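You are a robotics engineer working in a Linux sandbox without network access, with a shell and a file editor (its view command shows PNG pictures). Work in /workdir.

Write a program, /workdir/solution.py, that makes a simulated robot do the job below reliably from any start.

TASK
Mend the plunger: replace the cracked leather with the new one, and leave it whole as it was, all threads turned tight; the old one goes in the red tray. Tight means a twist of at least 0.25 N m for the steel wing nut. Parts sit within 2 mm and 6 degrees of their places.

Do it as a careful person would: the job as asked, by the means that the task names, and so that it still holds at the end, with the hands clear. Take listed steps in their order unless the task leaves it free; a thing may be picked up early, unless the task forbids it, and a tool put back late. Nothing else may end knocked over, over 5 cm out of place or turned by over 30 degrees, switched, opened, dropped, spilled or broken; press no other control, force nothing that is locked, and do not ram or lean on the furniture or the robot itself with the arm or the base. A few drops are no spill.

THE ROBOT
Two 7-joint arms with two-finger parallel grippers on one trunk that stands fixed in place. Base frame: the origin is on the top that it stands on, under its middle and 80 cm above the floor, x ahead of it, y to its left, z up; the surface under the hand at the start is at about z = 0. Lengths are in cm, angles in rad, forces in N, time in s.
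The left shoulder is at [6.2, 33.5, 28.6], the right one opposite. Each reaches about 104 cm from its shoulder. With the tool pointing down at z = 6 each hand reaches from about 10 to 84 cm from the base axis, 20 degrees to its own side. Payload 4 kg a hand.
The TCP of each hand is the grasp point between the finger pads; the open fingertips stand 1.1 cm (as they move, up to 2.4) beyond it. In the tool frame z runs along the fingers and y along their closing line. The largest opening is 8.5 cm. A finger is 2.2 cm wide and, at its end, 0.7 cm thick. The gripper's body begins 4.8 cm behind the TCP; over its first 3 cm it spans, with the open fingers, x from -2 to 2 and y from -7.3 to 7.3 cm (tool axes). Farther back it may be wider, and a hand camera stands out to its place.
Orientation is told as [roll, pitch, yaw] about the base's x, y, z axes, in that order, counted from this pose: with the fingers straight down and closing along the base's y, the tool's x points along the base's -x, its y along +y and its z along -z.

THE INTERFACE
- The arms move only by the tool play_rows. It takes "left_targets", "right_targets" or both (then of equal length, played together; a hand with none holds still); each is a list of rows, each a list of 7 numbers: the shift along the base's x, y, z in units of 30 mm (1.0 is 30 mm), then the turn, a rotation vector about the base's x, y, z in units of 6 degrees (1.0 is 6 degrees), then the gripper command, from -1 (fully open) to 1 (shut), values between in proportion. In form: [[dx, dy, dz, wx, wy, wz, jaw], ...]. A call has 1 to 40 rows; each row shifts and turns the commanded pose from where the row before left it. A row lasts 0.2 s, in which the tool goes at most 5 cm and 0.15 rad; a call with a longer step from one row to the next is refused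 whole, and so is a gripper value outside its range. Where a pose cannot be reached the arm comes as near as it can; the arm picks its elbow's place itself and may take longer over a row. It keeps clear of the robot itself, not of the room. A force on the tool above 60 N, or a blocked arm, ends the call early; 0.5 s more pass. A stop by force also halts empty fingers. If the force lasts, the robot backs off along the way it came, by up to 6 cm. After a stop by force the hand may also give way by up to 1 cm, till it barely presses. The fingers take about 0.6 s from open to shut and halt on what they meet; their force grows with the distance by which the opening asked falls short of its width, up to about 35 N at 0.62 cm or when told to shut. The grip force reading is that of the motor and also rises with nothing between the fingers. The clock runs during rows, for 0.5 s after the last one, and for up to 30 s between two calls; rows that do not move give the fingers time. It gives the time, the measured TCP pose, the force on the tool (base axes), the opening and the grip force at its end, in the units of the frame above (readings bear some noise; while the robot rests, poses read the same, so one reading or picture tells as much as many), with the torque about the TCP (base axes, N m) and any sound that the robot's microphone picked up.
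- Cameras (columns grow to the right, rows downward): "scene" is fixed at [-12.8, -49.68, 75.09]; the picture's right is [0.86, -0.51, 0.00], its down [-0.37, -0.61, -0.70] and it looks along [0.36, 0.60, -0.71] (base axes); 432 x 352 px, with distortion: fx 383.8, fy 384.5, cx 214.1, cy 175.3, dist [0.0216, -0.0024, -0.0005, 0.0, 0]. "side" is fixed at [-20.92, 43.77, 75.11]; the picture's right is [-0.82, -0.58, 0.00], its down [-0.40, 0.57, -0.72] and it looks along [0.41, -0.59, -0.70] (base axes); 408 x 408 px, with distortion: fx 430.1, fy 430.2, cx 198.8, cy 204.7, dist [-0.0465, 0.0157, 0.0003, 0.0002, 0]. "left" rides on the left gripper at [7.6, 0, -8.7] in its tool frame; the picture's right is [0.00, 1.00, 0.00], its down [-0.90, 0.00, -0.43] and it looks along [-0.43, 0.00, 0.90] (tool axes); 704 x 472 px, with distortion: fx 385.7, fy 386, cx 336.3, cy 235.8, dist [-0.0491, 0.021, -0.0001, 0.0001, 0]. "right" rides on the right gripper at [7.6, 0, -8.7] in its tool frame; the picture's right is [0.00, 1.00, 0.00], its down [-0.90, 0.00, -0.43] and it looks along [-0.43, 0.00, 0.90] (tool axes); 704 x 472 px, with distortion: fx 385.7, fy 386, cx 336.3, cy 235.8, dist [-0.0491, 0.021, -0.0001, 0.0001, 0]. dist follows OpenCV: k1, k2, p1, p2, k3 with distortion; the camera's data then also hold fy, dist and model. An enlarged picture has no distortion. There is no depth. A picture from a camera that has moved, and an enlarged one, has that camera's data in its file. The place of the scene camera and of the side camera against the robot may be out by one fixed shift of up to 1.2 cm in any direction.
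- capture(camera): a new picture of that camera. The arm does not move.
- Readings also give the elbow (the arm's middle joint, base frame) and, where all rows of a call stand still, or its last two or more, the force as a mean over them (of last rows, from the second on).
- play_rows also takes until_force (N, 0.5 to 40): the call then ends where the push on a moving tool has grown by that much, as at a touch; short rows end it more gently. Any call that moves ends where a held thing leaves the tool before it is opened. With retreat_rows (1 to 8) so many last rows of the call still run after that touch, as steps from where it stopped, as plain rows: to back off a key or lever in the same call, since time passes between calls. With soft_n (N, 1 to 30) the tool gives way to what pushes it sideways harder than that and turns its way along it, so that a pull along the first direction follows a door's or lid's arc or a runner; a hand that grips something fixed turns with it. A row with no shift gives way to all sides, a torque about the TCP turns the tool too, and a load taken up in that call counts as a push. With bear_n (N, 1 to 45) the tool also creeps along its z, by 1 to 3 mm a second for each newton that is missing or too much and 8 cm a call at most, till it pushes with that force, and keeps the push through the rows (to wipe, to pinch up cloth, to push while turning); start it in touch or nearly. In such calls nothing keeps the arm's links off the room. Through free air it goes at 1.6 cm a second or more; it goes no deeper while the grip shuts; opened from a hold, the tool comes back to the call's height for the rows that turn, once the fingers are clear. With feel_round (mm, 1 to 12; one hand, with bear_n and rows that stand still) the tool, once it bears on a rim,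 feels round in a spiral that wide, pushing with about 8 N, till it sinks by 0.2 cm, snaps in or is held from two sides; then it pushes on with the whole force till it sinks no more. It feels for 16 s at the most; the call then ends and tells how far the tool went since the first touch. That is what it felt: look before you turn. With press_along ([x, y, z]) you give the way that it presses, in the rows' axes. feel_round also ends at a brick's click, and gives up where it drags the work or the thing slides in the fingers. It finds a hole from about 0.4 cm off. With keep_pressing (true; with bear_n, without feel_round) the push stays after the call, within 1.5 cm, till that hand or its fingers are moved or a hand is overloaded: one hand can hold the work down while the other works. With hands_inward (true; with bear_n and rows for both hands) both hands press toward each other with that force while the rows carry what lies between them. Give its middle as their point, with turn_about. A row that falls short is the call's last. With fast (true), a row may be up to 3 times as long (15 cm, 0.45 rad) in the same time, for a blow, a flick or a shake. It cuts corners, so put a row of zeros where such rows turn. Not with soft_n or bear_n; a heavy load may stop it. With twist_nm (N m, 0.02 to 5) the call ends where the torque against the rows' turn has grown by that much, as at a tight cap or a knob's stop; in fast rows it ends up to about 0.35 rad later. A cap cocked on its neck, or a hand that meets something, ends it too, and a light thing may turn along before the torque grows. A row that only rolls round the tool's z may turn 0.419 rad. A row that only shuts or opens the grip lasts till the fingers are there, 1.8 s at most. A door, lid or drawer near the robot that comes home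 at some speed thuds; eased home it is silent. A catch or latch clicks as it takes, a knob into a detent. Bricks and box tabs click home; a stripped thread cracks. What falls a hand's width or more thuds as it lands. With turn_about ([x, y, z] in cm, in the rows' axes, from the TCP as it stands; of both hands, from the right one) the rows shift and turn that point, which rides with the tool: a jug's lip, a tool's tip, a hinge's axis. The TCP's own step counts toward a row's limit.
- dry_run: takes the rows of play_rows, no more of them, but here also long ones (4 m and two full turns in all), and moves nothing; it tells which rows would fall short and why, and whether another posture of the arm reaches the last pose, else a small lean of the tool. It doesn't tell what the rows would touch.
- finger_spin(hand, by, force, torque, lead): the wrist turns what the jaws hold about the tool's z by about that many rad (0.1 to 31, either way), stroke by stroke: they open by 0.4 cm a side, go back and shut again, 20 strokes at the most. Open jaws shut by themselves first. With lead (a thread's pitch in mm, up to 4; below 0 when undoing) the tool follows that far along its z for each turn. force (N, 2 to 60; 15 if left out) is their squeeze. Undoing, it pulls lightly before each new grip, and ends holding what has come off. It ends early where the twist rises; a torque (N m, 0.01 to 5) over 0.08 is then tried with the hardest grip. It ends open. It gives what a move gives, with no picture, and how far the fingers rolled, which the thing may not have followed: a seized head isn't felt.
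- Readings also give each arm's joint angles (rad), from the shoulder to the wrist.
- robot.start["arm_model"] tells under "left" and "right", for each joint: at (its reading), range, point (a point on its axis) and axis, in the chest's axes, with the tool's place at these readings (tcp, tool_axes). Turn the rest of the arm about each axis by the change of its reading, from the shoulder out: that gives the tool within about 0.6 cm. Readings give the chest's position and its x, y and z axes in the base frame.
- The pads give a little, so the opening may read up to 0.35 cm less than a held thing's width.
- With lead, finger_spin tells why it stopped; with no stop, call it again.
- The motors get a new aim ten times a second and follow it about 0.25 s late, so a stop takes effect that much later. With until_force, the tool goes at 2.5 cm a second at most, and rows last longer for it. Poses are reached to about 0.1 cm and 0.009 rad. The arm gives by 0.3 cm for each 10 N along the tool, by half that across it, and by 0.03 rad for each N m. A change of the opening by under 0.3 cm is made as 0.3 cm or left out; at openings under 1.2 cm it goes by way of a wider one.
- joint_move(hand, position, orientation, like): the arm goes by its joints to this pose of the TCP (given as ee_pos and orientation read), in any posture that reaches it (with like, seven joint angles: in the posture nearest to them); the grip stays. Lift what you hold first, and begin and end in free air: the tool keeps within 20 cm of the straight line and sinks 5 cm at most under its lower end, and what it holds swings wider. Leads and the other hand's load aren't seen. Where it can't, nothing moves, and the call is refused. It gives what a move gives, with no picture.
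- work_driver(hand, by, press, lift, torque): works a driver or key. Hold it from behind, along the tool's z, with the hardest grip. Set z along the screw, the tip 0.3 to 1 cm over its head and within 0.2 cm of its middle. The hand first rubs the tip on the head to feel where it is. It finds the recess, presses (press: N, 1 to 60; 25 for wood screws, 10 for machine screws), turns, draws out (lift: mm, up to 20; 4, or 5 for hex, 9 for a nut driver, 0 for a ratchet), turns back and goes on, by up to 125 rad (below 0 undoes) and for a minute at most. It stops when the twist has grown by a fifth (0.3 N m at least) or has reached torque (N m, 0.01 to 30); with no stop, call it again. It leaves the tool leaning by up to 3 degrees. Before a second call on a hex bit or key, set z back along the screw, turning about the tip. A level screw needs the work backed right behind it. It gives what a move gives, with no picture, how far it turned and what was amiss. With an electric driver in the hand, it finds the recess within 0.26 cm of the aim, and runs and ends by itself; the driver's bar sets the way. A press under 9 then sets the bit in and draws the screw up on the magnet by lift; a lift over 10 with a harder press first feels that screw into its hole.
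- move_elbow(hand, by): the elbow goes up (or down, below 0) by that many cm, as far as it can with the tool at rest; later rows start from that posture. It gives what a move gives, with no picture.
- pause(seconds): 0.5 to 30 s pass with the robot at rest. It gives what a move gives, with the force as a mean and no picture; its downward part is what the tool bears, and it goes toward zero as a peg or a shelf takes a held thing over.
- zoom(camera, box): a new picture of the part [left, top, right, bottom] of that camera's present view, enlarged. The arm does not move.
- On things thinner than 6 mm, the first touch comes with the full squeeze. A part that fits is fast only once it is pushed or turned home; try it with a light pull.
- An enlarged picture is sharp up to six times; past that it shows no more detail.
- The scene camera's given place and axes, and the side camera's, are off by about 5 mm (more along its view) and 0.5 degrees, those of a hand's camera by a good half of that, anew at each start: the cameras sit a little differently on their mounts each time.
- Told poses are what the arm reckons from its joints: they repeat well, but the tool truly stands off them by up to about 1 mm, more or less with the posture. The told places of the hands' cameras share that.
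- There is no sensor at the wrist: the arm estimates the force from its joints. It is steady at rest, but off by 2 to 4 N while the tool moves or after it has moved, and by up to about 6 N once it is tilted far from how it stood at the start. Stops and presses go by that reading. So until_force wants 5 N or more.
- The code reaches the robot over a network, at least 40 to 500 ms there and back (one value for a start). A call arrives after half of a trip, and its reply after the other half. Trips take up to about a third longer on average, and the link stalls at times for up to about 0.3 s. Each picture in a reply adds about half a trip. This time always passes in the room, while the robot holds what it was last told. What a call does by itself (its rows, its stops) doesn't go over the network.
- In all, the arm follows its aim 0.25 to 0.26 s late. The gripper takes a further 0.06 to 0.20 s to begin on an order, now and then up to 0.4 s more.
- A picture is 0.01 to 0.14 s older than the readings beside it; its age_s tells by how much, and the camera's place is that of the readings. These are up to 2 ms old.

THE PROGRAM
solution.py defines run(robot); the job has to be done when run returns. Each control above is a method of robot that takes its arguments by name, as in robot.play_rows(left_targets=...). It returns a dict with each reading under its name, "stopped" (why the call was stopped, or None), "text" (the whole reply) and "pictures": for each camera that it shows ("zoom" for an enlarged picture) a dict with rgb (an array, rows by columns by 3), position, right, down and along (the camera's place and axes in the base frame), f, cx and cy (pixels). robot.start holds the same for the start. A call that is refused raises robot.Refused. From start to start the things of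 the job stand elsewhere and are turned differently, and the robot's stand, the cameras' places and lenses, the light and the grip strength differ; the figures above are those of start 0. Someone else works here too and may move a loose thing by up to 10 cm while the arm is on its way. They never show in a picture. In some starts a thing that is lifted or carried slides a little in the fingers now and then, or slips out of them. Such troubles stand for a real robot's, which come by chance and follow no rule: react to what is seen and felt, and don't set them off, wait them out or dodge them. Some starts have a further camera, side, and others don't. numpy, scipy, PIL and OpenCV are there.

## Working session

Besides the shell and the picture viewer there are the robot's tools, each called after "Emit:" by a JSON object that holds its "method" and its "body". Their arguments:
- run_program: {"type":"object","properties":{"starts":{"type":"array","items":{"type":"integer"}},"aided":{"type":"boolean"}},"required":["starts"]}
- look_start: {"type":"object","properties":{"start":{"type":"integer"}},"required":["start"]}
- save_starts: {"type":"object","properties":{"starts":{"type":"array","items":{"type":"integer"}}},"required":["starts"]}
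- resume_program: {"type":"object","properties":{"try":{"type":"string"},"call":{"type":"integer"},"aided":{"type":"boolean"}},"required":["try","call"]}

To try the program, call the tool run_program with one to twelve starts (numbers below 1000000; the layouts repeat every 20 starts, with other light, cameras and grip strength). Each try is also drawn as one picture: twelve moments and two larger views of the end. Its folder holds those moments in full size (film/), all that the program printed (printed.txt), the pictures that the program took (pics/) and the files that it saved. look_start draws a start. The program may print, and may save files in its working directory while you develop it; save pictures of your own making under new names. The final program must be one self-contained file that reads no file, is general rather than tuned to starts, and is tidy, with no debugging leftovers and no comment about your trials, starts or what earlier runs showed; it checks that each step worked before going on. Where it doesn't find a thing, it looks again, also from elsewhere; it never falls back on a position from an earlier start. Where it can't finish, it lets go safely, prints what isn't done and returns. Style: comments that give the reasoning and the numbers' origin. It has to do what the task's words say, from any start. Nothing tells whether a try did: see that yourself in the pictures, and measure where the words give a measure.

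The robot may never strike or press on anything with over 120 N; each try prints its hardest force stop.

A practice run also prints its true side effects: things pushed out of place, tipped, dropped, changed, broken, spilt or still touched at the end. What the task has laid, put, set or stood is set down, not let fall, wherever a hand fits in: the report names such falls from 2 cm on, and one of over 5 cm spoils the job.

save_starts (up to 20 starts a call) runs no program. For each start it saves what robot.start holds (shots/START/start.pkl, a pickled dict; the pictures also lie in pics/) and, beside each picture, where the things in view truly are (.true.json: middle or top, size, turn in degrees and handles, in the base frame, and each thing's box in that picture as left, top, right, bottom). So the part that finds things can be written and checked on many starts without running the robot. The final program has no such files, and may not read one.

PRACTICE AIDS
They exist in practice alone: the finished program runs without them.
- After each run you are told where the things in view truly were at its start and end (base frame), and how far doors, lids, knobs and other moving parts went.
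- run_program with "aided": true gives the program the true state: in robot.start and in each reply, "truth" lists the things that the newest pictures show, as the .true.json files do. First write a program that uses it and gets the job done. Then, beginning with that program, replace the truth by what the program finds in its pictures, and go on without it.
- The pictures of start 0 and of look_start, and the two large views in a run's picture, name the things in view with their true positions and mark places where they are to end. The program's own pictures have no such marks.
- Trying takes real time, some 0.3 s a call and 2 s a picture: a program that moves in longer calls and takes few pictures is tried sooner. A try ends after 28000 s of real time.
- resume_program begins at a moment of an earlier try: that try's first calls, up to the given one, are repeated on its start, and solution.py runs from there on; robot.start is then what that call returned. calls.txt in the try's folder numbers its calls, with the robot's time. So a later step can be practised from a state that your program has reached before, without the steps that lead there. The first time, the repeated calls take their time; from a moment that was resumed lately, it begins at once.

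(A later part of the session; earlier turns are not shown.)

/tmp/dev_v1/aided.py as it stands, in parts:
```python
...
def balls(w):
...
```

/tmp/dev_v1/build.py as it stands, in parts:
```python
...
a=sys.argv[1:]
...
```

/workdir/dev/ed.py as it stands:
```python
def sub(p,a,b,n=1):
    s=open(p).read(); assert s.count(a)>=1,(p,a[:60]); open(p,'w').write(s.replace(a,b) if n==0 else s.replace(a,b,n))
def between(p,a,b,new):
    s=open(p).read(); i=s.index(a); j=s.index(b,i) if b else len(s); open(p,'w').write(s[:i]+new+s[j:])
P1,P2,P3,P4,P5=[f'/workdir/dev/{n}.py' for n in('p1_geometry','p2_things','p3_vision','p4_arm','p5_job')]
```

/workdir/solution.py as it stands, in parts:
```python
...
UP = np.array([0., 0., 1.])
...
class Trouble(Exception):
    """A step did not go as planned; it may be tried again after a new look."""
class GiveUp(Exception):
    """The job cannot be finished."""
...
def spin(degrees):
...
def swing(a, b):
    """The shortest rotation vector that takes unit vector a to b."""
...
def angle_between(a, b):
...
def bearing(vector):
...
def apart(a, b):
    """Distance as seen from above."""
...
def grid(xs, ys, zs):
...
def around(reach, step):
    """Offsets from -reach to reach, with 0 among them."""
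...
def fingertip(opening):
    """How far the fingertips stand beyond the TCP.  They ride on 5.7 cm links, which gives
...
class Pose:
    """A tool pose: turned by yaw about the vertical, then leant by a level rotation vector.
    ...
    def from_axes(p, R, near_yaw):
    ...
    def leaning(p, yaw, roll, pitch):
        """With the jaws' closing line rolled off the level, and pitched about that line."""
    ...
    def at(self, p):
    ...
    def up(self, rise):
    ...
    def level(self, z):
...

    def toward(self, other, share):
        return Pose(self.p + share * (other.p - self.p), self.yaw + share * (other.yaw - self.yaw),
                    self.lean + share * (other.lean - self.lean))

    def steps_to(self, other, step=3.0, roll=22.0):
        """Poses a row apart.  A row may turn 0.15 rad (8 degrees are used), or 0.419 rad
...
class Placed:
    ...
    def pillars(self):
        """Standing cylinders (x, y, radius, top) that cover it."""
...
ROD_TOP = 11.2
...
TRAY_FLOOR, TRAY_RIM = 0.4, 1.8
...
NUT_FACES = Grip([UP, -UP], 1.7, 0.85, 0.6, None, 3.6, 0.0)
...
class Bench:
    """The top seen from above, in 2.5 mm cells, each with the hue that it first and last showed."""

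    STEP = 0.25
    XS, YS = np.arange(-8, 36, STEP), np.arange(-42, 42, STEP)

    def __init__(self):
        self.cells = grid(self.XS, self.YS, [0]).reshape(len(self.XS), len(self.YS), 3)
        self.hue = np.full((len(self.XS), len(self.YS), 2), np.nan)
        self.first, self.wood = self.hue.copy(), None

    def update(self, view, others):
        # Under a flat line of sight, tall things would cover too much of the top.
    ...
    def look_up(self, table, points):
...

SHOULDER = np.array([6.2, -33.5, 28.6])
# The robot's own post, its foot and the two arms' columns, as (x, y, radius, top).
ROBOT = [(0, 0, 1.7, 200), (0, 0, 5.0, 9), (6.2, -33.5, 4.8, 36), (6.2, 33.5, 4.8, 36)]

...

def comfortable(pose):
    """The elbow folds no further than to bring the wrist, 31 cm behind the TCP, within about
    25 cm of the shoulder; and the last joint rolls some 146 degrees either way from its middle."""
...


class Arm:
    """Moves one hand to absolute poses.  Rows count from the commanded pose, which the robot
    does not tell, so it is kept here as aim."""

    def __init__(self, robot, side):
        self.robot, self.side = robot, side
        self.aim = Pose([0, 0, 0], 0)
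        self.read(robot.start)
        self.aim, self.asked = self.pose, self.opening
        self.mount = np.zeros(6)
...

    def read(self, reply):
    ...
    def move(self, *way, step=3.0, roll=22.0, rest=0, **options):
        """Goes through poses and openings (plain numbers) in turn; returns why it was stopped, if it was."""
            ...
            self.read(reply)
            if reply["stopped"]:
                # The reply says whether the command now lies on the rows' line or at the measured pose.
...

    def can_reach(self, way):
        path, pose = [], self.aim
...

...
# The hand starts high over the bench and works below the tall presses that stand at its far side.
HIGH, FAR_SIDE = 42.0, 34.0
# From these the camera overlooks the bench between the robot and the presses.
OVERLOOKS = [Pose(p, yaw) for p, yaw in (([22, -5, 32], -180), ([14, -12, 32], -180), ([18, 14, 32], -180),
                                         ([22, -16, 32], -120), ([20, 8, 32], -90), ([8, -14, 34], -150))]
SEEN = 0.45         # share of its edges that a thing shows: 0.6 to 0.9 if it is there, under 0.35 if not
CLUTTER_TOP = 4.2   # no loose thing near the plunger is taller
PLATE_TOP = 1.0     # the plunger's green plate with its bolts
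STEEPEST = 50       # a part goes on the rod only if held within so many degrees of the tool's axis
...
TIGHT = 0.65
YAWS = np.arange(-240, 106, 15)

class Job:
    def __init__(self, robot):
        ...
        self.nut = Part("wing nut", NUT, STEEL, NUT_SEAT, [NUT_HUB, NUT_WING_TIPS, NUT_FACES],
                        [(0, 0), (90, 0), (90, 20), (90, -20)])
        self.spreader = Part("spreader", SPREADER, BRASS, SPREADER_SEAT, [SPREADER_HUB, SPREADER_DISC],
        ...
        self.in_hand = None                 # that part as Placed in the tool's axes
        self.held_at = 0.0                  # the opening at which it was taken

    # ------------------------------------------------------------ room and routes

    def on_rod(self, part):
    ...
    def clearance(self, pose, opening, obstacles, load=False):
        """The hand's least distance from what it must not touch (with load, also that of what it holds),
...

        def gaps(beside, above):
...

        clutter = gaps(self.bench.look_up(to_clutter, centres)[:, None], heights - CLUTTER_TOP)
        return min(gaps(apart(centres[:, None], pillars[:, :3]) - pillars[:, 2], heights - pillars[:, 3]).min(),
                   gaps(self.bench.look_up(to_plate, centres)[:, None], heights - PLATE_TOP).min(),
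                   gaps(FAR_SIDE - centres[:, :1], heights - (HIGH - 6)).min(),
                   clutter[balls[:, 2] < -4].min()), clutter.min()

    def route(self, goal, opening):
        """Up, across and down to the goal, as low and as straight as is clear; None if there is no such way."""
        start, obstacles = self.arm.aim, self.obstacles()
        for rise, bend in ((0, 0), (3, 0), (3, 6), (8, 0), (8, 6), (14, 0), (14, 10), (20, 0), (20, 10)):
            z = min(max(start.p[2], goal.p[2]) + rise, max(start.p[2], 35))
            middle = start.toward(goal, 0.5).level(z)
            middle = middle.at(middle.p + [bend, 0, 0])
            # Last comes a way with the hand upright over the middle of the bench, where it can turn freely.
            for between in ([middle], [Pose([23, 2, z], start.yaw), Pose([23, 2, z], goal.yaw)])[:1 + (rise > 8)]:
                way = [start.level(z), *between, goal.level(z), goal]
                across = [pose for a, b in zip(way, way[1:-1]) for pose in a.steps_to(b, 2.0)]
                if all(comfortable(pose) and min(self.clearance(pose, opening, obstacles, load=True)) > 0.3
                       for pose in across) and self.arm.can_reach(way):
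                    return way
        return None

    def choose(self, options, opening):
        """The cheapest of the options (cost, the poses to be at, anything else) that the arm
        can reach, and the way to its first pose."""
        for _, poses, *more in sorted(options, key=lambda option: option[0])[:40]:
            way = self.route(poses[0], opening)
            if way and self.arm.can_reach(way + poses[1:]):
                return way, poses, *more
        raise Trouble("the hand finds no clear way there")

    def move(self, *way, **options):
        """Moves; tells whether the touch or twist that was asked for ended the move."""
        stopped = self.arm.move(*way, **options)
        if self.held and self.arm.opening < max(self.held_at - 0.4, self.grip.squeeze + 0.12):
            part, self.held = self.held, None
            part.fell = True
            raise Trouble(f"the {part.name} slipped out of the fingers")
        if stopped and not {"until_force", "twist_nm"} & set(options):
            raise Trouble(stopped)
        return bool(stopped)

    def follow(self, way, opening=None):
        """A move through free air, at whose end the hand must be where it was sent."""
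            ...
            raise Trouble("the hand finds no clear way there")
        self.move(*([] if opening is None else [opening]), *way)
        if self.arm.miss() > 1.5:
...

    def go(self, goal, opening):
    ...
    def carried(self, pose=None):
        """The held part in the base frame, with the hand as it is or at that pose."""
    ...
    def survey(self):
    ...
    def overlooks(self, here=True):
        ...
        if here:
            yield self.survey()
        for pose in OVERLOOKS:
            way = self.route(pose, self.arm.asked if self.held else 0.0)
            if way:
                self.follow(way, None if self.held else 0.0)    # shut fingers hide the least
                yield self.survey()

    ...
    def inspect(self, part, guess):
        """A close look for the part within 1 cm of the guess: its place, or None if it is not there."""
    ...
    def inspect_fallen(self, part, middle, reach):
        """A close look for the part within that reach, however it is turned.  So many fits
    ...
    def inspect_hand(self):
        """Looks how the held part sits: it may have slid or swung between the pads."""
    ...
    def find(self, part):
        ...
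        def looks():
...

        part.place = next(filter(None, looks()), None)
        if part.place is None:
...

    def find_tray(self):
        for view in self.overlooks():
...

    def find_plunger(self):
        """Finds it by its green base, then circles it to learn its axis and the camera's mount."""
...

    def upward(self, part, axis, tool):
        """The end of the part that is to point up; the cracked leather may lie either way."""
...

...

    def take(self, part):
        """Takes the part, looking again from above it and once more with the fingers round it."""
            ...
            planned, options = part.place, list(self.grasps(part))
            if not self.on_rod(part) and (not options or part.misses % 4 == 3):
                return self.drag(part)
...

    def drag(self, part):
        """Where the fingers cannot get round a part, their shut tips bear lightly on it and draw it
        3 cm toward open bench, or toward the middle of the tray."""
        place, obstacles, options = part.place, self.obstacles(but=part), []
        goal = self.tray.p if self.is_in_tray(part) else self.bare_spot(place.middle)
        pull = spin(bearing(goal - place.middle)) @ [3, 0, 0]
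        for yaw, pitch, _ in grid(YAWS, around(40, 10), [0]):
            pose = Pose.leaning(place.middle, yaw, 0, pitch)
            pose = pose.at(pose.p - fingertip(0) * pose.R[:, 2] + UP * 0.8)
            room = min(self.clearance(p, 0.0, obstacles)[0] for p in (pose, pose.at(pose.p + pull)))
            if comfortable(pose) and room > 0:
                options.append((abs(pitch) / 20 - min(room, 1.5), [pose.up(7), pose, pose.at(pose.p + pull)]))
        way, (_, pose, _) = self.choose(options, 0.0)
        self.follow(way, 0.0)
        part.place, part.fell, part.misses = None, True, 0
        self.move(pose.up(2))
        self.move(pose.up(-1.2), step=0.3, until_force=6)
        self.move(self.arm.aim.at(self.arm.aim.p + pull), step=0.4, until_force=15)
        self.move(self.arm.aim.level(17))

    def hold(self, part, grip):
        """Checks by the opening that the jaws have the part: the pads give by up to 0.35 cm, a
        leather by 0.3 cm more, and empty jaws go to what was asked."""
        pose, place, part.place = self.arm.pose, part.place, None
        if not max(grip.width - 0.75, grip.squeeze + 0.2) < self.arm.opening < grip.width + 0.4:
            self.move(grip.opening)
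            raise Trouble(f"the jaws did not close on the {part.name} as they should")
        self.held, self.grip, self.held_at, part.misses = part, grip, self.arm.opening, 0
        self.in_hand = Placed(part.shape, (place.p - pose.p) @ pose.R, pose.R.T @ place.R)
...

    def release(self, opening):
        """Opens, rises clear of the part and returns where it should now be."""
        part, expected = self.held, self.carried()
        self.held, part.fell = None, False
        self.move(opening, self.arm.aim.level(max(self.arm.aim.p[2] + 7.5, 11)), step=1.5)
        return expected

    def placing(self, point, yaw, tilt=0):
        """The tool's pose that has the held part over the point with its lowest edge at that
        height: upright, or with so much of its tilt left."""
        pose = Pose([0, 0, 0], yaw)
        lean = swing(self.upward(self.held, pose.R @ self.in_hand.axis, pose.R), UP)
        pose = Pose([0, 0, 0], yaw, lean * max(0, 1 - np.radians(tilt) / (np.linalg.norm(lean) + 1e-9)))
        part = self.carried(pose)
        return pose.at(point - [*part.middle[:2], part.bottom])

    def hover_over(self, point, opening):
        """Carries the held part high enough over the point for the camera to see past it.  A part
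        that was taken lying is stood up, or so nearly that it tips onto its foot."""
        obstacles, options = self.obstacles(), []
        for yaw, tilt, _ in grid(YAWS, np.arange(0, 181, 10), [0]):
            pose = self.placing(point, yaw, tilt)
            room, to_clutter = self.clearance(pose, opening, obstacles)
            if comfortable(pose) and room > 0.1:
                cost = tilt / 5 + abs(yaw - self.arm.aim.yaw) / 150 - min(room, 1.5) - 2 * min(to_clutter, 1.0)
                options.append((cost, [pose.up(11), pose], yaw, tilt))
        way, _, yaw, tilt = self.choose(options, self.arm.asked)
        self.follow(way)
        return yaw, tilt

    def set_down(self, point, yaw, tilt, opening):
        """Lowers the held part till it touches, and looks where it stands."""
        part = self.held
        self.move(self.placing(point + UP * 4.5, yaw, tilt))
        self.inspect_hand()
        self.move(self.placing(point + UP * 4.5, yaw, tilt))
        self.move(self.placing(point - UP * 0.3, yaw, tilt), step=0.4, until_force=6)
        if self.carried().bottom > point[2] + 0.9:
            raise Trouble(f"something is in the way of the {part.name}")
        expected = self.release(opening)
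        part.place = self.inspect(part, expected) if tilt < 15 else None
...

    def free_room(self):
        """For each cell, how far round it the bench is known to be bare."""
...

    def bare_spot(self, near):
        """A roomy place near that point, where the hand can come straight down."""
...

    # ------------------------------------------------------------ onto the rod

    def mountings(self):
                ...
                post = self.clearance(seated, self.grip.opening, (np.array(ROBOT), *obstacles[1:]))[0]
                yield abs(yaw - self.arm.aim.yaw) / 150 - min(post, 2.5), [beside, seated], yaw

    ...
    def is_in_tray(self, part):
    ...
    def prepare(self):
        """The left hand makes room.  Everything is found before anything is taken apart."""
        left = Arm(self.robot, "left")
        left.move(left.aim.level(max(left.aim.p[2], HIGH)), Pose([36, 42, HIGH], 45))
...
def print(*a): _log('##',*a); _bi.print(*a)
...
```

```bash
cd /workdir && cp -r dev /tmp/dev_v2 && python - <<'E'
exec(open('dev/ed.py').read())
# ---- geometry
sub(P1,'''    def toward(self, other, share):''','''    def off(self, other):
        """How far it is off the other, in cm; a turn counts as at 10 cm from the TCP."""
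        return np.linalg.norm(self.p - other.p) + 7 * np.linalg.norm(self.R - other.R)

    def tips(self, opening):
        """The outer corners of the 2.2 x 0.7 cm fingertips."""
        half = opening / 2 + 0.5
        return self.p + grid([-1.1, 1.1], [-half, half], [fingertip(opening)]) @ self.R.T

    def toward(self, other, share):''')
# ---- arm
sub(P4,'np.arange(-8, 36, STEP)','np.arange(-8, 40, STEP)')
between(P4,'def comfortable(pose):','class Arm:','''def wrist_roll(pose):
    """How far the last joint is from its middle, where the camera points 25 degrees to the
    left of the line from the shoulder to the wrist."""
    return pose.yaw - (bearing(pose.p - HAND * pose.R[:, 2] - SHOULDER) - 155)


def comfortable(pose):
    """A quick test of the joints' ranges: the elbow folds no further than to bring the wrist within
    about 25 cm of the shoulder, the wrist bends by 117 degrees and rolls by 175 either way."""
    wrist = pose.p - HAND * pose.R[:, 2] - SHOULDER
    span = np.linalg.norm(wrist)
    if not 25.5 < span < UPPER_ARM + FOREARM - 1:
        return False
    eased = np.degrees(np.arccos((span ** 2 + FOREARM ** 2 - UPPER_ARM ** 2) / (2 * span * FOREARM)))
    return angle_between(pose.R[:, 2], wrist / span) - eased < 112 and abs(wrist_roll(pose)) < 165


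''')
sub(P4,'''SHOULDER = np.array([6.2, -33.5, 28.6])
''','''SHOULDER = np.array([6.2, -33.5, 28.6])
UPPER_ARM, FOREARM, HAND = 42.1, 31.4, 31.0       # between the joints' points in the robot's arm model
''')
sub(P4,'''        self.aim = Pose([0, 0, 0], 0)
''','''        # The hand starts at yaw 0, with its last joint wound far to one side or the other.
        self.aim = Pose([0, 0, 0], 0 if robot.start[side + "_joint angles"][6] > 0 else -360)
''')
between(P4,'''            if reply["stopped"]:''','''    def can_reach''','''            short = "out of reach" in reply["text"] and self.pose.off(self.aim) > 0.3
            stopped = reply["stopped"] or (FELL_SHORT if short else None)
            if stopped:
                # The reply says whether the command now lies on the rows' line or at the measured pose.
                line = end.p - start.p
                if "line" in stopped and np.linalg.norm(line) > 0.3:
                    self.aim = start.toward(end, (self.pose.p - start.p) @ line / (line @ line))
                else:
                    nearest = min((pose for pose, _ in piece), key=self.pose.off)
                    self.aim = self.pose = Pose.from_axes(self.pose.p, self.pose.R, nearest.yaw)
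                return stopped
        return None

''')
sub(P4,'''class Arm:
''','''FELL_SHORT = "the arm fell short of its pose"


class Arm:
''')
# ---- job
sub(P5,'HIGH, FAR_SIDE = 42.0, 34.0','HIGH, FAR_SIDE = 42.0, 35.0')
sub(P5,'''SEEN = 0.45         # share of its edges that a thing shows: 0.6 to 0.9 if it is there, under 0.35 if not
CLUTTER_TOP = 4.2   # no loose thing near the plunger is taller
''','''# A model that has SEEN of its edges borne out is taken to be there; a thing in full view scores about
# 0.7.  Among thousands of turns tried on clutter the best may reach 0.57, so only above SURE is a search over.
SEEN, SURE = 0.45, 0.6
CLUTTER_TOP = 4.2   # no loose thing near the plunger is taller; most are flat
''')
sub(P5,'YAWS = np.arange(-240, 106, 15)','YAWS = np.arange(-270, 121, 15)')
sub(P5,'''[(0, 0), (90, 0), (90, 20), (90, -20)])''','''[(0, 0), (126, 0), (90, 19), (90, -19)])''')
sub(P5,'''        self.held_at = 0.0                  # the opening at which it was taken
''','''        self.held_at = 0.0                  # the opening at which it was taken
        self.barred = []                    # poses that the arm fell short of
''')
between(P5,'''        clutter = gaps(self.bench.look_up''','''    def move(self, *way, **options):''','''        clutter = gaps(self.bench.look_up(to_clutter, centres)[:, None], heights - CLUTTER_TOP)
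        body = np.r_[balls[:, 2] < -4]
        return min(gaps(apart(centres[:, None], pillars[:, :3]) - pillars[:, 2], heights - pillars[:, 3]).min(),
                   gaps(self.bench.look_up(to_plate, centres)[:, None], heights - PLATE_TOP).min(),
                   gaps(FAR_SIDE - centres[:, :1], heights - (HIGH - 6))[body].min(),
                   clutter[body].min()), clutter.min()

    def route(self, goal, opening, then=()):
        """Up, across and down to the goal, as low and as straight as is clear; else by the middle of
        the bench, where the upright hand can turn freely.  None if the arm can go neither way."""
        start, obstacles = self.arm.aim, self.obstacles()

        def ways(by_middle):
            for rise, bend in ((0, 0), (3, 0), (3, 6), (8, 0), (8, 6), (14, 0), (14, 10), (20, 0), (20, 10)):
                z = min(max(start.p[2], goal.p[2]) + rise, max(start.p[2], 35))
                half = start.toward(goal, 0.5).level(z)
                between = [Pose([23, bend, z], yaw) for yaw in (start.yaw, goal.yaw)] if by_middle \\
                    else [half.at(half.p + [bend, 0, 0])]
                yield [start.level(z), *between, goal.level(z), goal]

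        def clear(way):
            across = [pose for a, b in zip(way, way[1:-1]) for pose in a.steps_to(b, 2.0)]
            # Wherever the hand stands now, it has to be able to leave.
            return all(comfortable(pose) and min(self.clearance(pose, opening, obstacles, load=True)) > 0.3
                       for pose in across if pose.off(way[0]) > 1 or way[0].p[2] < 25)

        for by_middle in (False, True):
            way = next(filter(clear, ways(by_middle)), None)
            if way and self.arm.can_reach([*way, *then]):
                return way
        return None

    def choose(self, options, opening):
        """The cheapest of the options (cost, the poses to be at, anything else) that the arm
        can reach, and the way to its first pose.  Close neighbours of one that failed are passed over."""
        failed = list(self.barred)
        for _, poses, *more in sorted(options, key=lambda option: option[0]):
            if len(failed) < len(self.barred) + 40 and all(poses[0].off(pose) > 1.5 for pose in failed):
                way = self.route(poses[0], opening, poses[1:])
                if way:
                    return way, poses, *more
                failed.append(poses[0])
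        raise Trouble("the hand finds no clear way there")

''')
sub(P5,'body = np.r_[balls[:, 2] < -4]','body = balls[:, 2] < -4')
sub(P5,'''        if stopped and not {"until_force", "twist_nm"} & set(options):
            raise Trouble(stopped)''','''        if stopped == FELL_SHORT:
            self.barred.append(self.bound_for)
        if stopped == FELL_SHORT or stopped and not {"until_force", "twist_nm"} & set(options):
            raise Trouble(stopped)''')
sub(P5,'''        self.barred = []                    # poses that the arm fell short of
''','''        self.bound_for = self.arm.pose      # the end of the last way through free air
        self.barred = []                    # those of them at which, or on the way to which, the arm fell short
''')
between(P5,'''        self.move(*([] if opening is None else [opening]), *way)''','''    def go(''','''        self.bound_for = way[-1]
        self.move(*([] if opening is None else [opening]), *way)
        if self.arm.pose.off(way[-1]) > 0.3:    # more than the arm's own 1 mm and 0.009 rad: the aim has drifted
            self.arm.aim = self.arm.pose
            self.move(way[-1])

''')
sub(P5,'''                self.follow(way, None if self.held else 0.0)    # shut fingers hide the least''','''                self.follow(way, None if self.held else 0.0)    # shut fingers hide the least''')
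between(P5,'''        part.place = next(filter(None, looks()), None)''','''    def find_tray''','''        finds = []
        for found in filter(None, looks()):
            finds.append(found)
            if found.score > SURE or not part.fell:
                break
        if not finds:
            raise GiveUp(f"the {part.name} is nowhere to be seen")
        part.place = max(finds, key=lambda place: place.score)

''')
between(P5,'''    def upward(self''','''    def take(self''','''    def upward(self, part, grip, R):
        """What is to point up when a part that is turned by R in the tool's axes is set down: its top, or
        either side of the cracked leather.  A nut held by its faces is laid with its wings level."""
        axis = R[:, 1] if grip is NUT_FACES else R[:, 2]
        return -axis if (part is self.old or grip is NUT_FACES) and axis[2] > 0 else axis

    def stances(self, place, grip):
        """Tool poses that close along one of the grip's lines, pitched about it, each with the two
        points at which the pads are to meet the part.  The pads' friction forgives a line that is
        10 degrees off, so the jaws stay level that far."""
        middle, shifts = place.p + place.axis * grip.height, [0] if place.tilt < 10 else [0, -0.55, 0.55]
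        for line in np.array(grip.lines) @ place.R.T:
            slope, yaw = 90 - angle_between(line, UP), (bearing(line) - 90) % 360
            contacts = middle + np.outer([-0.5, 0.5], line) * grip.width
            for turns, pitch, shift in grid([0, -360], around(70, 5), shifts) if abs(slope) < 45 else []:
                pose = Pose.leaning(middle, yaw + turns, slope - np.clip(slope, -10, 10), pitch)
                if comfortable(pose):
                    yield pose.at(middle + pose.R @ [shift, 0, grip.depth - fingertip(grip.width)]), contacts

    def grasps(self, part):
        """Ways to take the part where it lies, with their costs.  Best is a tool along the part's axis."""
        place, obstacles = part.place, self.obstacles(but=part)
        floor = 0.0 if self.on_rod(part) else max(place.bottom, TRAY_FLOOR * self.is_in_tray(part))
        # After a miss, chance has a say in the costs, so that the same way is not tried for ever.
        dice = np.random.default_rng(part.misses)
        for rank, grip in enumerate(part.grips):
            tip = fingertip(grip.width)
            for pose, contacts in self.stances(place, grip):
                # The fingertips' corners stay 2 mm off the spreader's disc and 1 mm off the bench.
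                if grip.shoulder:
                    lowest = ((pose.tips(grip.width) - place.p) @ place.axis).min()
                    pose = pose.at(pose.p + place.axis * np.clip(grip.shoulder + 0.2 - lowest, 0, 0.6))
                pose = pose.up(max(0, floor + 0.1 - pose.tips(grip.width)[:, 2].min()))
                # The part must meet the pads 3 mm inside their rims, and the fingers nowhere sooner.
                q = (np.vstack([contacts, place.points]) - pose.p) @ pose.R
                inside = np.minimum(1.1 - np.abs(q[:, 0]), tip - q[:, 2])
                if inside[:2].min() < 0.3 or np.ptp(q[inside > -0.1, 1]) > grip.width + 0.3:
                    continue
                room, to_clutter = self.clearance(pose, grip.opening, obstacles)
                if room < 0.1:
                    continue
                top = self.upward(part, grip, pose.R.T @ place.R)
                skew = angle_between(top, -UP)
                # To stand the part up, the hand can lean 65 degrees with its camera above, else 45.
                left = max(0, skew - (65 if top[0] > 0 else 45)) + 130 * (grip is NUT_FACES)
                # The wings are best square to the fingers, and out of their way.
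                wings = 0 if part.shape.round else 1 - np.abs(place.R[:, 0] @ pose.R[:, :2]).max()
                cost = skew / 12 + left / 10 + 2 * rank + 20 * wings + strain(pose) - min(room, 1.5) \\
                    - 2 * min(to_clutter, 1.0) - 10 * min(inside[:2].min(), 0.5) + 2 * part.misses * dice.random()
                back = UP - pose.R[:, 1] * pose.R[2, 1]     # upward, but between the jaws
                hover = pose.level(ROD_TOP + 4.5) if self.on_rod(part) else pose.at(pose.p + 8 * back)
                yield cost, [hover, pose], grip

''')
sub(P4,'''FELL_SHORT =''','''def strain(pose):
    """A cost that grows toward the ends of the last joint's range."""
    roll = abs(wrist_roll(pose))
    return roll / 150 + max(0, roll - 130) / 30


FELL_SHORT =''')
between(P5,'''    def drag(self''','''    def hold(self''','''    def drag(self, part):
        """Where the fingers cannot get round a part, their shut tips draw it 3 cm toward open bench,
        or toward the middle of the tray: from behind it where there is room, else bearing lightly on it."""
        place, obstacles, options = part.place, self.obstacles(but=part), []
        goal = self.tray.p if self.is_in_tray(part) else self.bare_spots(place.middle)[0]
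        dice = np.random.default_rng(part.misses)
        for veer, yaw, pitch in grid(around(90, 30), YAWS[::2], around(40, 20)):
            way = spin(bearing(goal - place.middle) + veer)[:, 0]
            for behind in (((place.middle - place.points) @ way).max() + 1.5, 0):
                pose = Pose.leaning(place.middle - behind * way, yaw, 0, pitch)
                low = place.bottom + 0.3 if behind else place.middle[2]
                pose = pose.up(low - pose.tips(0.0)[:, 2].min())
                pull = way * (behind + 3 - place.shape.size * bool(behind))
                room = min(self.clearance(p, 0.0, obstacles)[0] for p in (pose, pose.at(pose.p + pull)))
                if comfortable(pose) and room > 0.1:
                    cost = abs(veer) / 45 + abs(pitch) / 20 + strain(pose) - min(room, 1.5) + 3 * (not behind) \\
                        + part.misses * dice.random()
                    options.append((cost, [pose.up(8), pose, pose.at(pose.p + pull)], pull, behind))
        way, (_, pose, _), pull, behind = self.choose(options, 0.0)
        self.follow(way, 0.0)
        part.place, part.fell, part.misses = None, True, part.misses + 1
        self.move(pose.up(3.5))
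        touched = self.move(pose.up(0 if behind else -1), step=0.4, until_force=6)
        self.move(self.arm.aim.at(self.arm.aim.p + pull), step=0.4, **{"bear_n": 6} if touched else {"until_force": 12})
        self.arm.aim = self.arm.pose
        self.move(self.arm.aim.at(self.arm.aim.p - 0.2 * pull), self.arm.aim.level(17))

''')
between(P5,'''    def release(self''','''    def free_room''','''    def release(self, opening):
        """Opens, draws back and rises clear of the part, and returns where it should now be."""
        part, expected = self.held, self.carried()
        self.held, part.fell = None, False
        back = self.arm.aim.at(self.arm.aim.p - 3 * self.arm.aim.R[:, 2] * (expected.bottom < 3))
        self.move(opening, back, back.level(max(self.arm.aim.p[2] + 7.5, 11)), step=1.5)
        return expected

    def placing(self, point, yaw, tilt=0):
        """The tool's pose that has the held part over the point with its lowest edge at that
        height: upright, or with so much of its tilt left."""
        top = Pose([0, 0, 0], yaw).R @ self.upward(self.held, self.grip, self.in_hand.R)
        lean = swing(top, UP)
        pose = Pose([0, 0, 0], yaw, lean * max(0, 1 - np.radians(tilt) / (np.linalg.norm(lean) + 1e-9)))
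        part = self.carried(pose)
        return pose.at(point - [*part.middle[:2], part.bottom])

    def setting(self, point, yaw, tilt):
        """The same for a point on the bench, which a leaning hand's fingertips may meet first."""
        pose = self.placing(point, yaw, tilt)
        return pose.up(max(0, point[2] + 0.05 - pose.tips(self.held_at)[:, 2].min()))

    def hover_over(self, points, opening):
        """Carries the held part over one of the points, high enough for the camera to see past it.
        A part that was taken lying is stood up, or so nearly that it tips onto its foot; where
        the arm cannot lean that far, it is left nearer to standing for the next time."""
        obstacles, options = self.obstacles(), []
        skew = angle_between(self.upward(self.held, self.grip, self.in_hand.R), -UP)
        for index, yaw, tilt in grid(range(len(points)), YAWS, np.arange(0, skew + 10, 10)):
            point = points[int(index)]
            pose = self.setting(point, yaw, tilt)
            room, to_clutter = self.clearance(pose, opening, obstacles) if comfortable(pose) else (0, 0)
            if room > 0.1:
                cost = tilt / 8 + 4 * (tilt > 35) + index / 2 + abs(yaw - self.arm.aim.yaw) / 150 + strain(pose) \\
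                    - min(room, 1.5) - 2 * min(to_clutter, 1.0)
                options.append((cost, [pose.up(11), pose], point, yaw, tilt))
        way, _, *chosen = self.choose(options, self.arm.asked)
        self.follow(way)
        return chosen

    def set_down(self, point, yaw, tilt, opening):
        """Lowers the held part till it touches, and looks where it stands."""
        part = self.held
        self.move(self.setting(point, yaw, tilt).up(4.5))
        self.inspect_hand()
        pose = self.setting(point, yaw, tilt)
        self.move(pose.up(4.5))
        if self.move(pose.up(-0.3), step=0.4, until_force=6) and self.arm.pose.p[2] > pose.p[2] + 0.9:
            raise Trouble(f"something is in the way of the {part.name}")
        expected = self.release(opening)
        part.place = self.inspect(part, expected) if tilt < 15 else None
        if part.place is None:
            part.place, part.fell = self.inspect_fallen(part, expected.middle, 1.6), True

''')
between(P5,'''    def bare_spot(self''','''    # ------------------------------------------------------------ onto the rod''','''    def bare_spots(self, near):
        """Roomy places 6 cm apart where the hand can come straight down, the best one near that point first."""
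        cells, room, spots = self.bench.cells, self.free_room(), []
        handy = (apart(cells, SHOULDER) > 27) & (apart(cells, [0, 0, 0]) > 12) \\
            & (apart(cells, self.axis) > 8) & (cells[..., 0] > 5) & (cells[..., 0] < FAR_SIDE - 8)
        while len(spots) < 6 and (handy.any() or not spots):
            worth = np.where(handy, np.minimum(room, 5) - 0.1 * apart(cells, near), -np.inf)
            spots.append(cells[np.unravel_index(worth.argmax(), worth.shape)])
            handy &= (apart(cells, spots[-1]) > 6) & (room > 3.5)
        return spots

    def park(self):
        """Sets the held part on bare bench near the plunger, looking at that place again on arrival."""
        for _ in range(3):
            spot, yaw, tilt = self.hover_over(self.bare_spots(self.axis), self.grip.opening)
            self.survey()
            if self.bench.look_up(self.free_room(), spot) > 2.8:        # wider than any of the parts' feet
                return self.set_down(spot, yaw, tilt, self.grip.opening)
        raise Trouble(f"there is no bare place for the {self.held.name}")

    def discard(self):
        """Sets the cracked leather in the middle of the tray, looking for the tray again on arrival."""
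        for _ in range(3):
            point, yaw, tilt = self.hover_over([self.tray.p + UP * TRAY_FLOOR], 6.6)
            self.find_tray()
            if apart(self.tray.p, point) < 0.5 and apart(self.carried().middle, point) < 1:
                return self.set_down(self.tray.p + UP * TRAY_FLOOR, yaw, tilt, 6.6)
        raise Trouble("the tray does not stay in one place")

''')
sub(P5,'''yield abs(yaw - self.arm.aim.yaw) / 150 - min(post, 2.5), [beside, seated], yaw''','''yield abs(yaw - self.arm.aim.yaw) / 150 + strain(seated) - min(post, 2.5), [beside, seated], yaw''')
between(P5,'''        left = Arm(self.robot, "left")''','''        self.survey()
        self.find_plunger()''','''        left, aside, shoulder = Arm(self.robot, "left"), np.array([36, 42, HIGH]), SHOULDER * [1, -1, 1]
        # It turns with its arm, so that its last joint stays as it is.
        yaw = left.aim.yaw + bearing(aside - shoulder) - bearing(left.aim.p - shoulder)
        left.move(left.aim.level(max(left.aim.p[2], HIGH)), Pose(aside, yaw))
        if left.pose.p[1] < 30:
            raise GiveUp("the left hand cannot make room")
        self.move(0.0, self.arm.aim.level(max(self.arm.aim.p[2], HIGH)), Pose([24, -10, HIGH], -180), OVERLOOKS[0])
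''')
sub(P5,'''if not self.on_rod(part) and (not options or part.misses % 4 == 3):''','''if not self.on_rod(part) and (not options or part.misses % 4 == 3):''')
E
cat > dev/x_start.py <<'E'

def _run(robot):
    job=Job(robot)
    def stop(): raise GiveUp('x')
    job.find_plunger=stop
    try: job.prepare()
    except (GiveUp,Trouble) as e: print(e)
    r=[c[2] for c in _CALLS if c[0]=='play_rows'][-1]
    print(r['right_ee_pos'],r['right_joint angles'],r['right_elbow'],r['left_ee_pos'],r['left_elbow'])
E
python dev/build.py dev dev/x_start.py; python -c "import ast;ast.parse(open('solution.py').read())"
```

```text
(no output)
```

Emit:
{"method": "run_program", "body": {"starts": [5,17]}}

```text
start 5: the program ran to its end; ended at 13 s after 3 calls; force stops 0; side effects: none; picture: runs/017_start5/film.png
truly, at the start (base frame, cm): new leather middle [12.2, -21.6, 0.9], turned -76.0 degrees; brass spreader middle [14.0, -2.0, 8.1], turned -90.0 degrees; steel wing nut middle [14.0, -2.0, 10.8], turned -90.0 degrees; cracked leather middle [14.0, -2.0, 7.1], turned -90.0 degrees; scrap tray top [12.5, 13.0, 0.4], turned -90.0 degrees; flower press crank middle [43.0, 6.0, 28.4], turned to 0.0 degrees (shut 0.0, open 1800.0); flower press platen middle [49.0, 6.0, 11.5], slid to 0.0 (shut 0.0, open 8.6); 50 gram weight middle [41.0, -34.0, 1.4], turned -90.0 degrees; 100 gram weight middle [41.0, -39.5, 1.8], turned -90.0 degrees; 20 gram weight middle [41.0, -28.5, 1.0], turned -90.0 degrees; 200 gram weight middle [41.0, -45.0, 2.2], turned -90.0 degrees; 20 gram weight middle [41.0, -23.0, 1.0], turned -90.0 degrees; olive soap cake middle [28.0, -29.0, 2.0], turned -98.0 degrees; beeswax block middle [28.0, -18.0, 1.9], turned -80.0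 degrees; daisy head middle [31.5, 4.5, 0.7], turned -10.0 degrees; daisy head middle [29.0, 16.0, 0.7], turned -90.0 degrees
truly, at the end (base frame, cm): new leather middle [12.2, -21.6, 0.9], turned -76.0 degrees; brass spreader middle [14.0, -2.0, 8.1], turned -90.0 degrees; steel wing nut middle [14.0, -2.0, 10.8], turned -90.0 degrees; cracked leather middle [14.0, -2.0, 7.1], turned -90.0 degrees; scrap tray top [12.5, 13.0, 0.4], turned -90.0 degrees; flower press crank middle [43.0, 6.0, 28.4], turned to 0.0 degrees (shut 0.0, open 1800.0); daisy head middle [27.0, -3.5, 0.7], turned 30.0 degrees; beeswax block middle [28.0, -18.0, 1.9], turned -80.0 degrees; daisy head middle [31.5, 4.5, 0.7], turned -10.0 degrees; daisy head middle [25.5, 9.5, 0.7], turned -50.0 degrees; flower press platen middle [49.0, 6.0, 11.5], slid to 0.0 (shut 0.0, open 8.6); red tray middle [12.5, 13.0, 0.9], turned -90.0 degrees; daisy head middle [29.0, 16.0, 0.7], turned -90.0 degrees; olive soap cake middle [28.0, -29.0, 2.0], turned -98.0 degrees; 20 gram weight middle [41.0, -23.0, 1.0], turned -90.0 degrees; kernel dish middle [31.0, 35.0, 2.1], turned -90.0 degrees
truly, parts that move: flower press crank turns from 0 (shut) to 1800 (open) degrees: 0 at the start, 0 to 0 on the way, 0 at the end; flower press platen slides from 0 (shut) to 86 (open) mm: 0 at the start, 0 to 0 on the way, 0 at the end
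x
[22.02, -5.02, 31.93] [1.407, 0.037, 0.375, 1.784, -0.012, 1.326, -1.028] [6.89, -31.31, 70.6] [36.01, 42.04, 41.98] [5.91, 33.49, 70.7]

start 17: the program ran to its end; ended at 12 s after 3 calls; force stops 0; side effects: none; picture: runs/017_start17/film.png
truly, at the start (base frame, cm): new leather middle [5.4, -10.0, 0.9], turned -41.0 degrees; brass spreader middle [14.0, -12.0, 8.1], turned -90.0 degrees; steel wing nut middle [14.0, -12.0, 10.8], turned -90.0 degrees; cracked leather middle [14.0, -12.0, 7.1], turned -90.0 degrees; scrap tray top [12.5, 3.0, 0.4], turned -90.0 degrees; flower press crank middle [43.0, -4.0, 28.4], turned to 0.0 degrees (shut 0.0, open 1800.0); flower press platen middle [49.0, -4.0, 11.5], slid to 0.0 (shut 0.0, open 8.6); 200 gram weight middle [41.0, -55.0, 2.2], turned -90.0 degrees; 100 gram weight middle [41.0, -49.5, 1.8], turned -90.0 degrees; 50 gram weight middle [41.0, -44.0, 1.4], turned -90.0 degrees; 20 gram weight middle [41.0, -38.5, 1.0], turned -90.0 degrees; olive soap cake middle [28.0, -39.0, 2.0], turned -98.0 degrees; 20 gram weight middle [41.0, -33.0, 1.0], turned -90.0 degrees; daisy head middle [31.5, -5.5, 0.7], turned -10.0 degrees; daisy head middle [29.0, 6.0, 0.7], turned -90.0 degrees; daisy head middle [25.5, -0.5, 0.7], turned -50.0 degrees
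truly, at the end (base frame, cm): new leather middle [5.4, -10.0, 0.9], turned -41.0 degrees; brass spreader middle [14.0, -12.0, 8.1], turned -90.0 degrees; steel wing nut middle [14.0, -12.0, 10.8], turned -90.0 degrees; cracked leather middle [14.0, -12.0, 7.1], turned -90.0 degrees; scrap tray top [12.5, 3.0, 0.4], turned -90.0 degrees; flower press crank middle [43.0, -4.0, 28.4], turned to 0.0 degrees (shut 0.0, open 1800.0); nutcracker lever middle [53.9, 44.0, 20.8], turned to 0.0 degrees (shut 0.0, open 93.0); daisy head middle [25.5, -0.5, 0.7], turned -50.0 degrees; daisy head middle [31.5, -5.5, 0.7], turned -10.0 degrees; daisy head middle [27.0, -13.5, 0.7], turned 30.0 degrees; daisy head middle [29.0, 6.0, 0.7], turned -90.0 degrees; red tray middle [12.5, 3.0, 0.9], turned -90.0 degrees; flower press platen middle [49.0, -4.0, 11.5], slid to 0.0 (shut 0.0, open 8.6); beeswax block middle [28.0, -28.0, 1.9], turned -80.0 degrees; kernel dish middle [31.0, 25.0, 2.1], turned -90.0 degrees; walnut middle [46.0, 27.0, 1.4], turned 70.0 degrees
truly, parts that move: flower press crank turns from 0 (shut) to 1800 (open) degrees: 0 at the start, 0 to 0 on the way, 0 at the end; flower press platen slides from 0 (shut) to 86 (open) mm: 0 at the start, 0 to 0 on the way, 0 at the end; nutcracker lever turns from 0 (shut) to 93 (open) degrees: 0 at the start, 0 to 0 on the way, 0 at the end
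x
[21.93, -4.93, 31.99] [0.565, 0.063, -0.517, 1.763, 0.035, 1.323, -1.091] [8.29, -32.31, 70.59] [35.96, 42.02, 42.02] [5.7, 33.61, 70.7]
```

```bash
cd /workdir && python dev/build.py dev && python -c "import ast;ast.parse(open('solution.py').read())" && ls runs | tail -3
```

```text
016_start17
017_start17
017_start5
```

Emit:
{"method": "run_program", "body": {"starts": [17]}}

```text
start 17: the program ran to its end; ended at 484 s after 255 calls; force stops 0; side effects: none; picture: runs/018_start17/film.png
truly, at the start (base frame, cm): new leather middle [5.4, -10.0, 0.9], turned -41.0 degrees; brass spreader middle [14.0, -12.0, 8.1], turned -90.0 degrees; steel wing nut middle [14.0, -12.0, 10.8], turned -90.0 degrees; cracked leather middle [14.0, -12.0, 7.1], turned -90.0 degrees; scrap tray top [12.5, 3.0, 0.4], turned -90.0 degrees; flower press crank middle [43.0, -4.0, 28.4], turned to 0.0 degrees (shut 0.0, open 1800.0); flower press platen middle [49.0, -4.0, 11.5], slid to 0.0 (shut 0.0, open 8.6); 200 gram weight middle [41.0, -55.0, 2.2], turned -90.0 degrees; 100 gram weight middle [41.0, -49.5, 1.8], turned -90.0 degrees; 50 gram weight middle [41.0, -44.0, 1.4], turned -90.0 degrees; 20 gram weight middle [41.0, -38.5, 1.0], turned -90.0 degrees; olive soap cake middle [28.0, -39.0, 2.0], turned -98.0 degrees; 20 gram weight middle [41.0, -33.0, 1.0], turned -90.0 degrees; daisy head middle [31.5, -5.5, 0.7], turned -10.0 degrees; daisy head middle [29.0, 6.0, 0.7], turned -90.0 degrees; daisy head middle [25.5, -0.5, 0.7], turned -50.0 degrees
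truly, at the end (base frame, cm): new leather middle [14.0, -12.0, 7.1], turned -56.0 degrees; brass spreader middle [14.0, -11.9, 8.1], turned -150.0 degrees; steel wing nut middle [14.0, -12.0, 10.8], turned -82.0 degrees; cracked leather middle [12.5, 3.1, 1.3], turned -59.0 degrees; scrap tray top [12.5, 3.0, 0.4], turned -90.0 degrees; flower press crank middle [43.0, -4.0, 28.4], turned to 0.0 degrees (shut 0.0, open 1800.0); nutcracker lever middle [53.9, 44.0, 20.8], turned to 0.0 degrees (shut 0.0, open 93.0); daisy head middle [25.5, -0.5, 0.7], turned -50.0 degrees; daisy head middle [31.5, -5.5, 0.7], turned -10.0 degrees; daisy head middle [27.0, -13.5, 0.7], turned 30.0 degrees; daisy head middle [29.0, 6.0, 0.7], turned -90.0 degrees; red tray middle [12.5, 3.0, 0.9], turned -90.0 degrees; flower press platen middle [49.0, -4.0, 11.5], slid to 0.0 (shut 0.0, open 8.6); beeswax block middle [28.0, -28.0, 1.9], turned -80.0 degrees; kernel dish middle [31.0, 25.0, 2.1], turned -90.0 degrees; walnut middle [46.0, 27.0, 1.4], turned 70.0 degrees
truly, parts that move: flower press crank turns from 0 (shut) to 1800 (open) degrees: 0 at the start, 0 to 0 on the way, 0 at the end; flower press platen slides from 0 (shut) to 86 (open) mm: 0 at the start, 0 to 0 on the way, 0 at the end; nutcracker lever turns from 0 (shut) to 93 (open) degrees: 0 at the start, 0 to 0 on the way, 0 at the end
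Trouble: a finger met something on its way down to the new leather
The wing nut is seated and was turned with 0.68 N m.
The plunger is mended and the cracked leather lies in the red tray.
```

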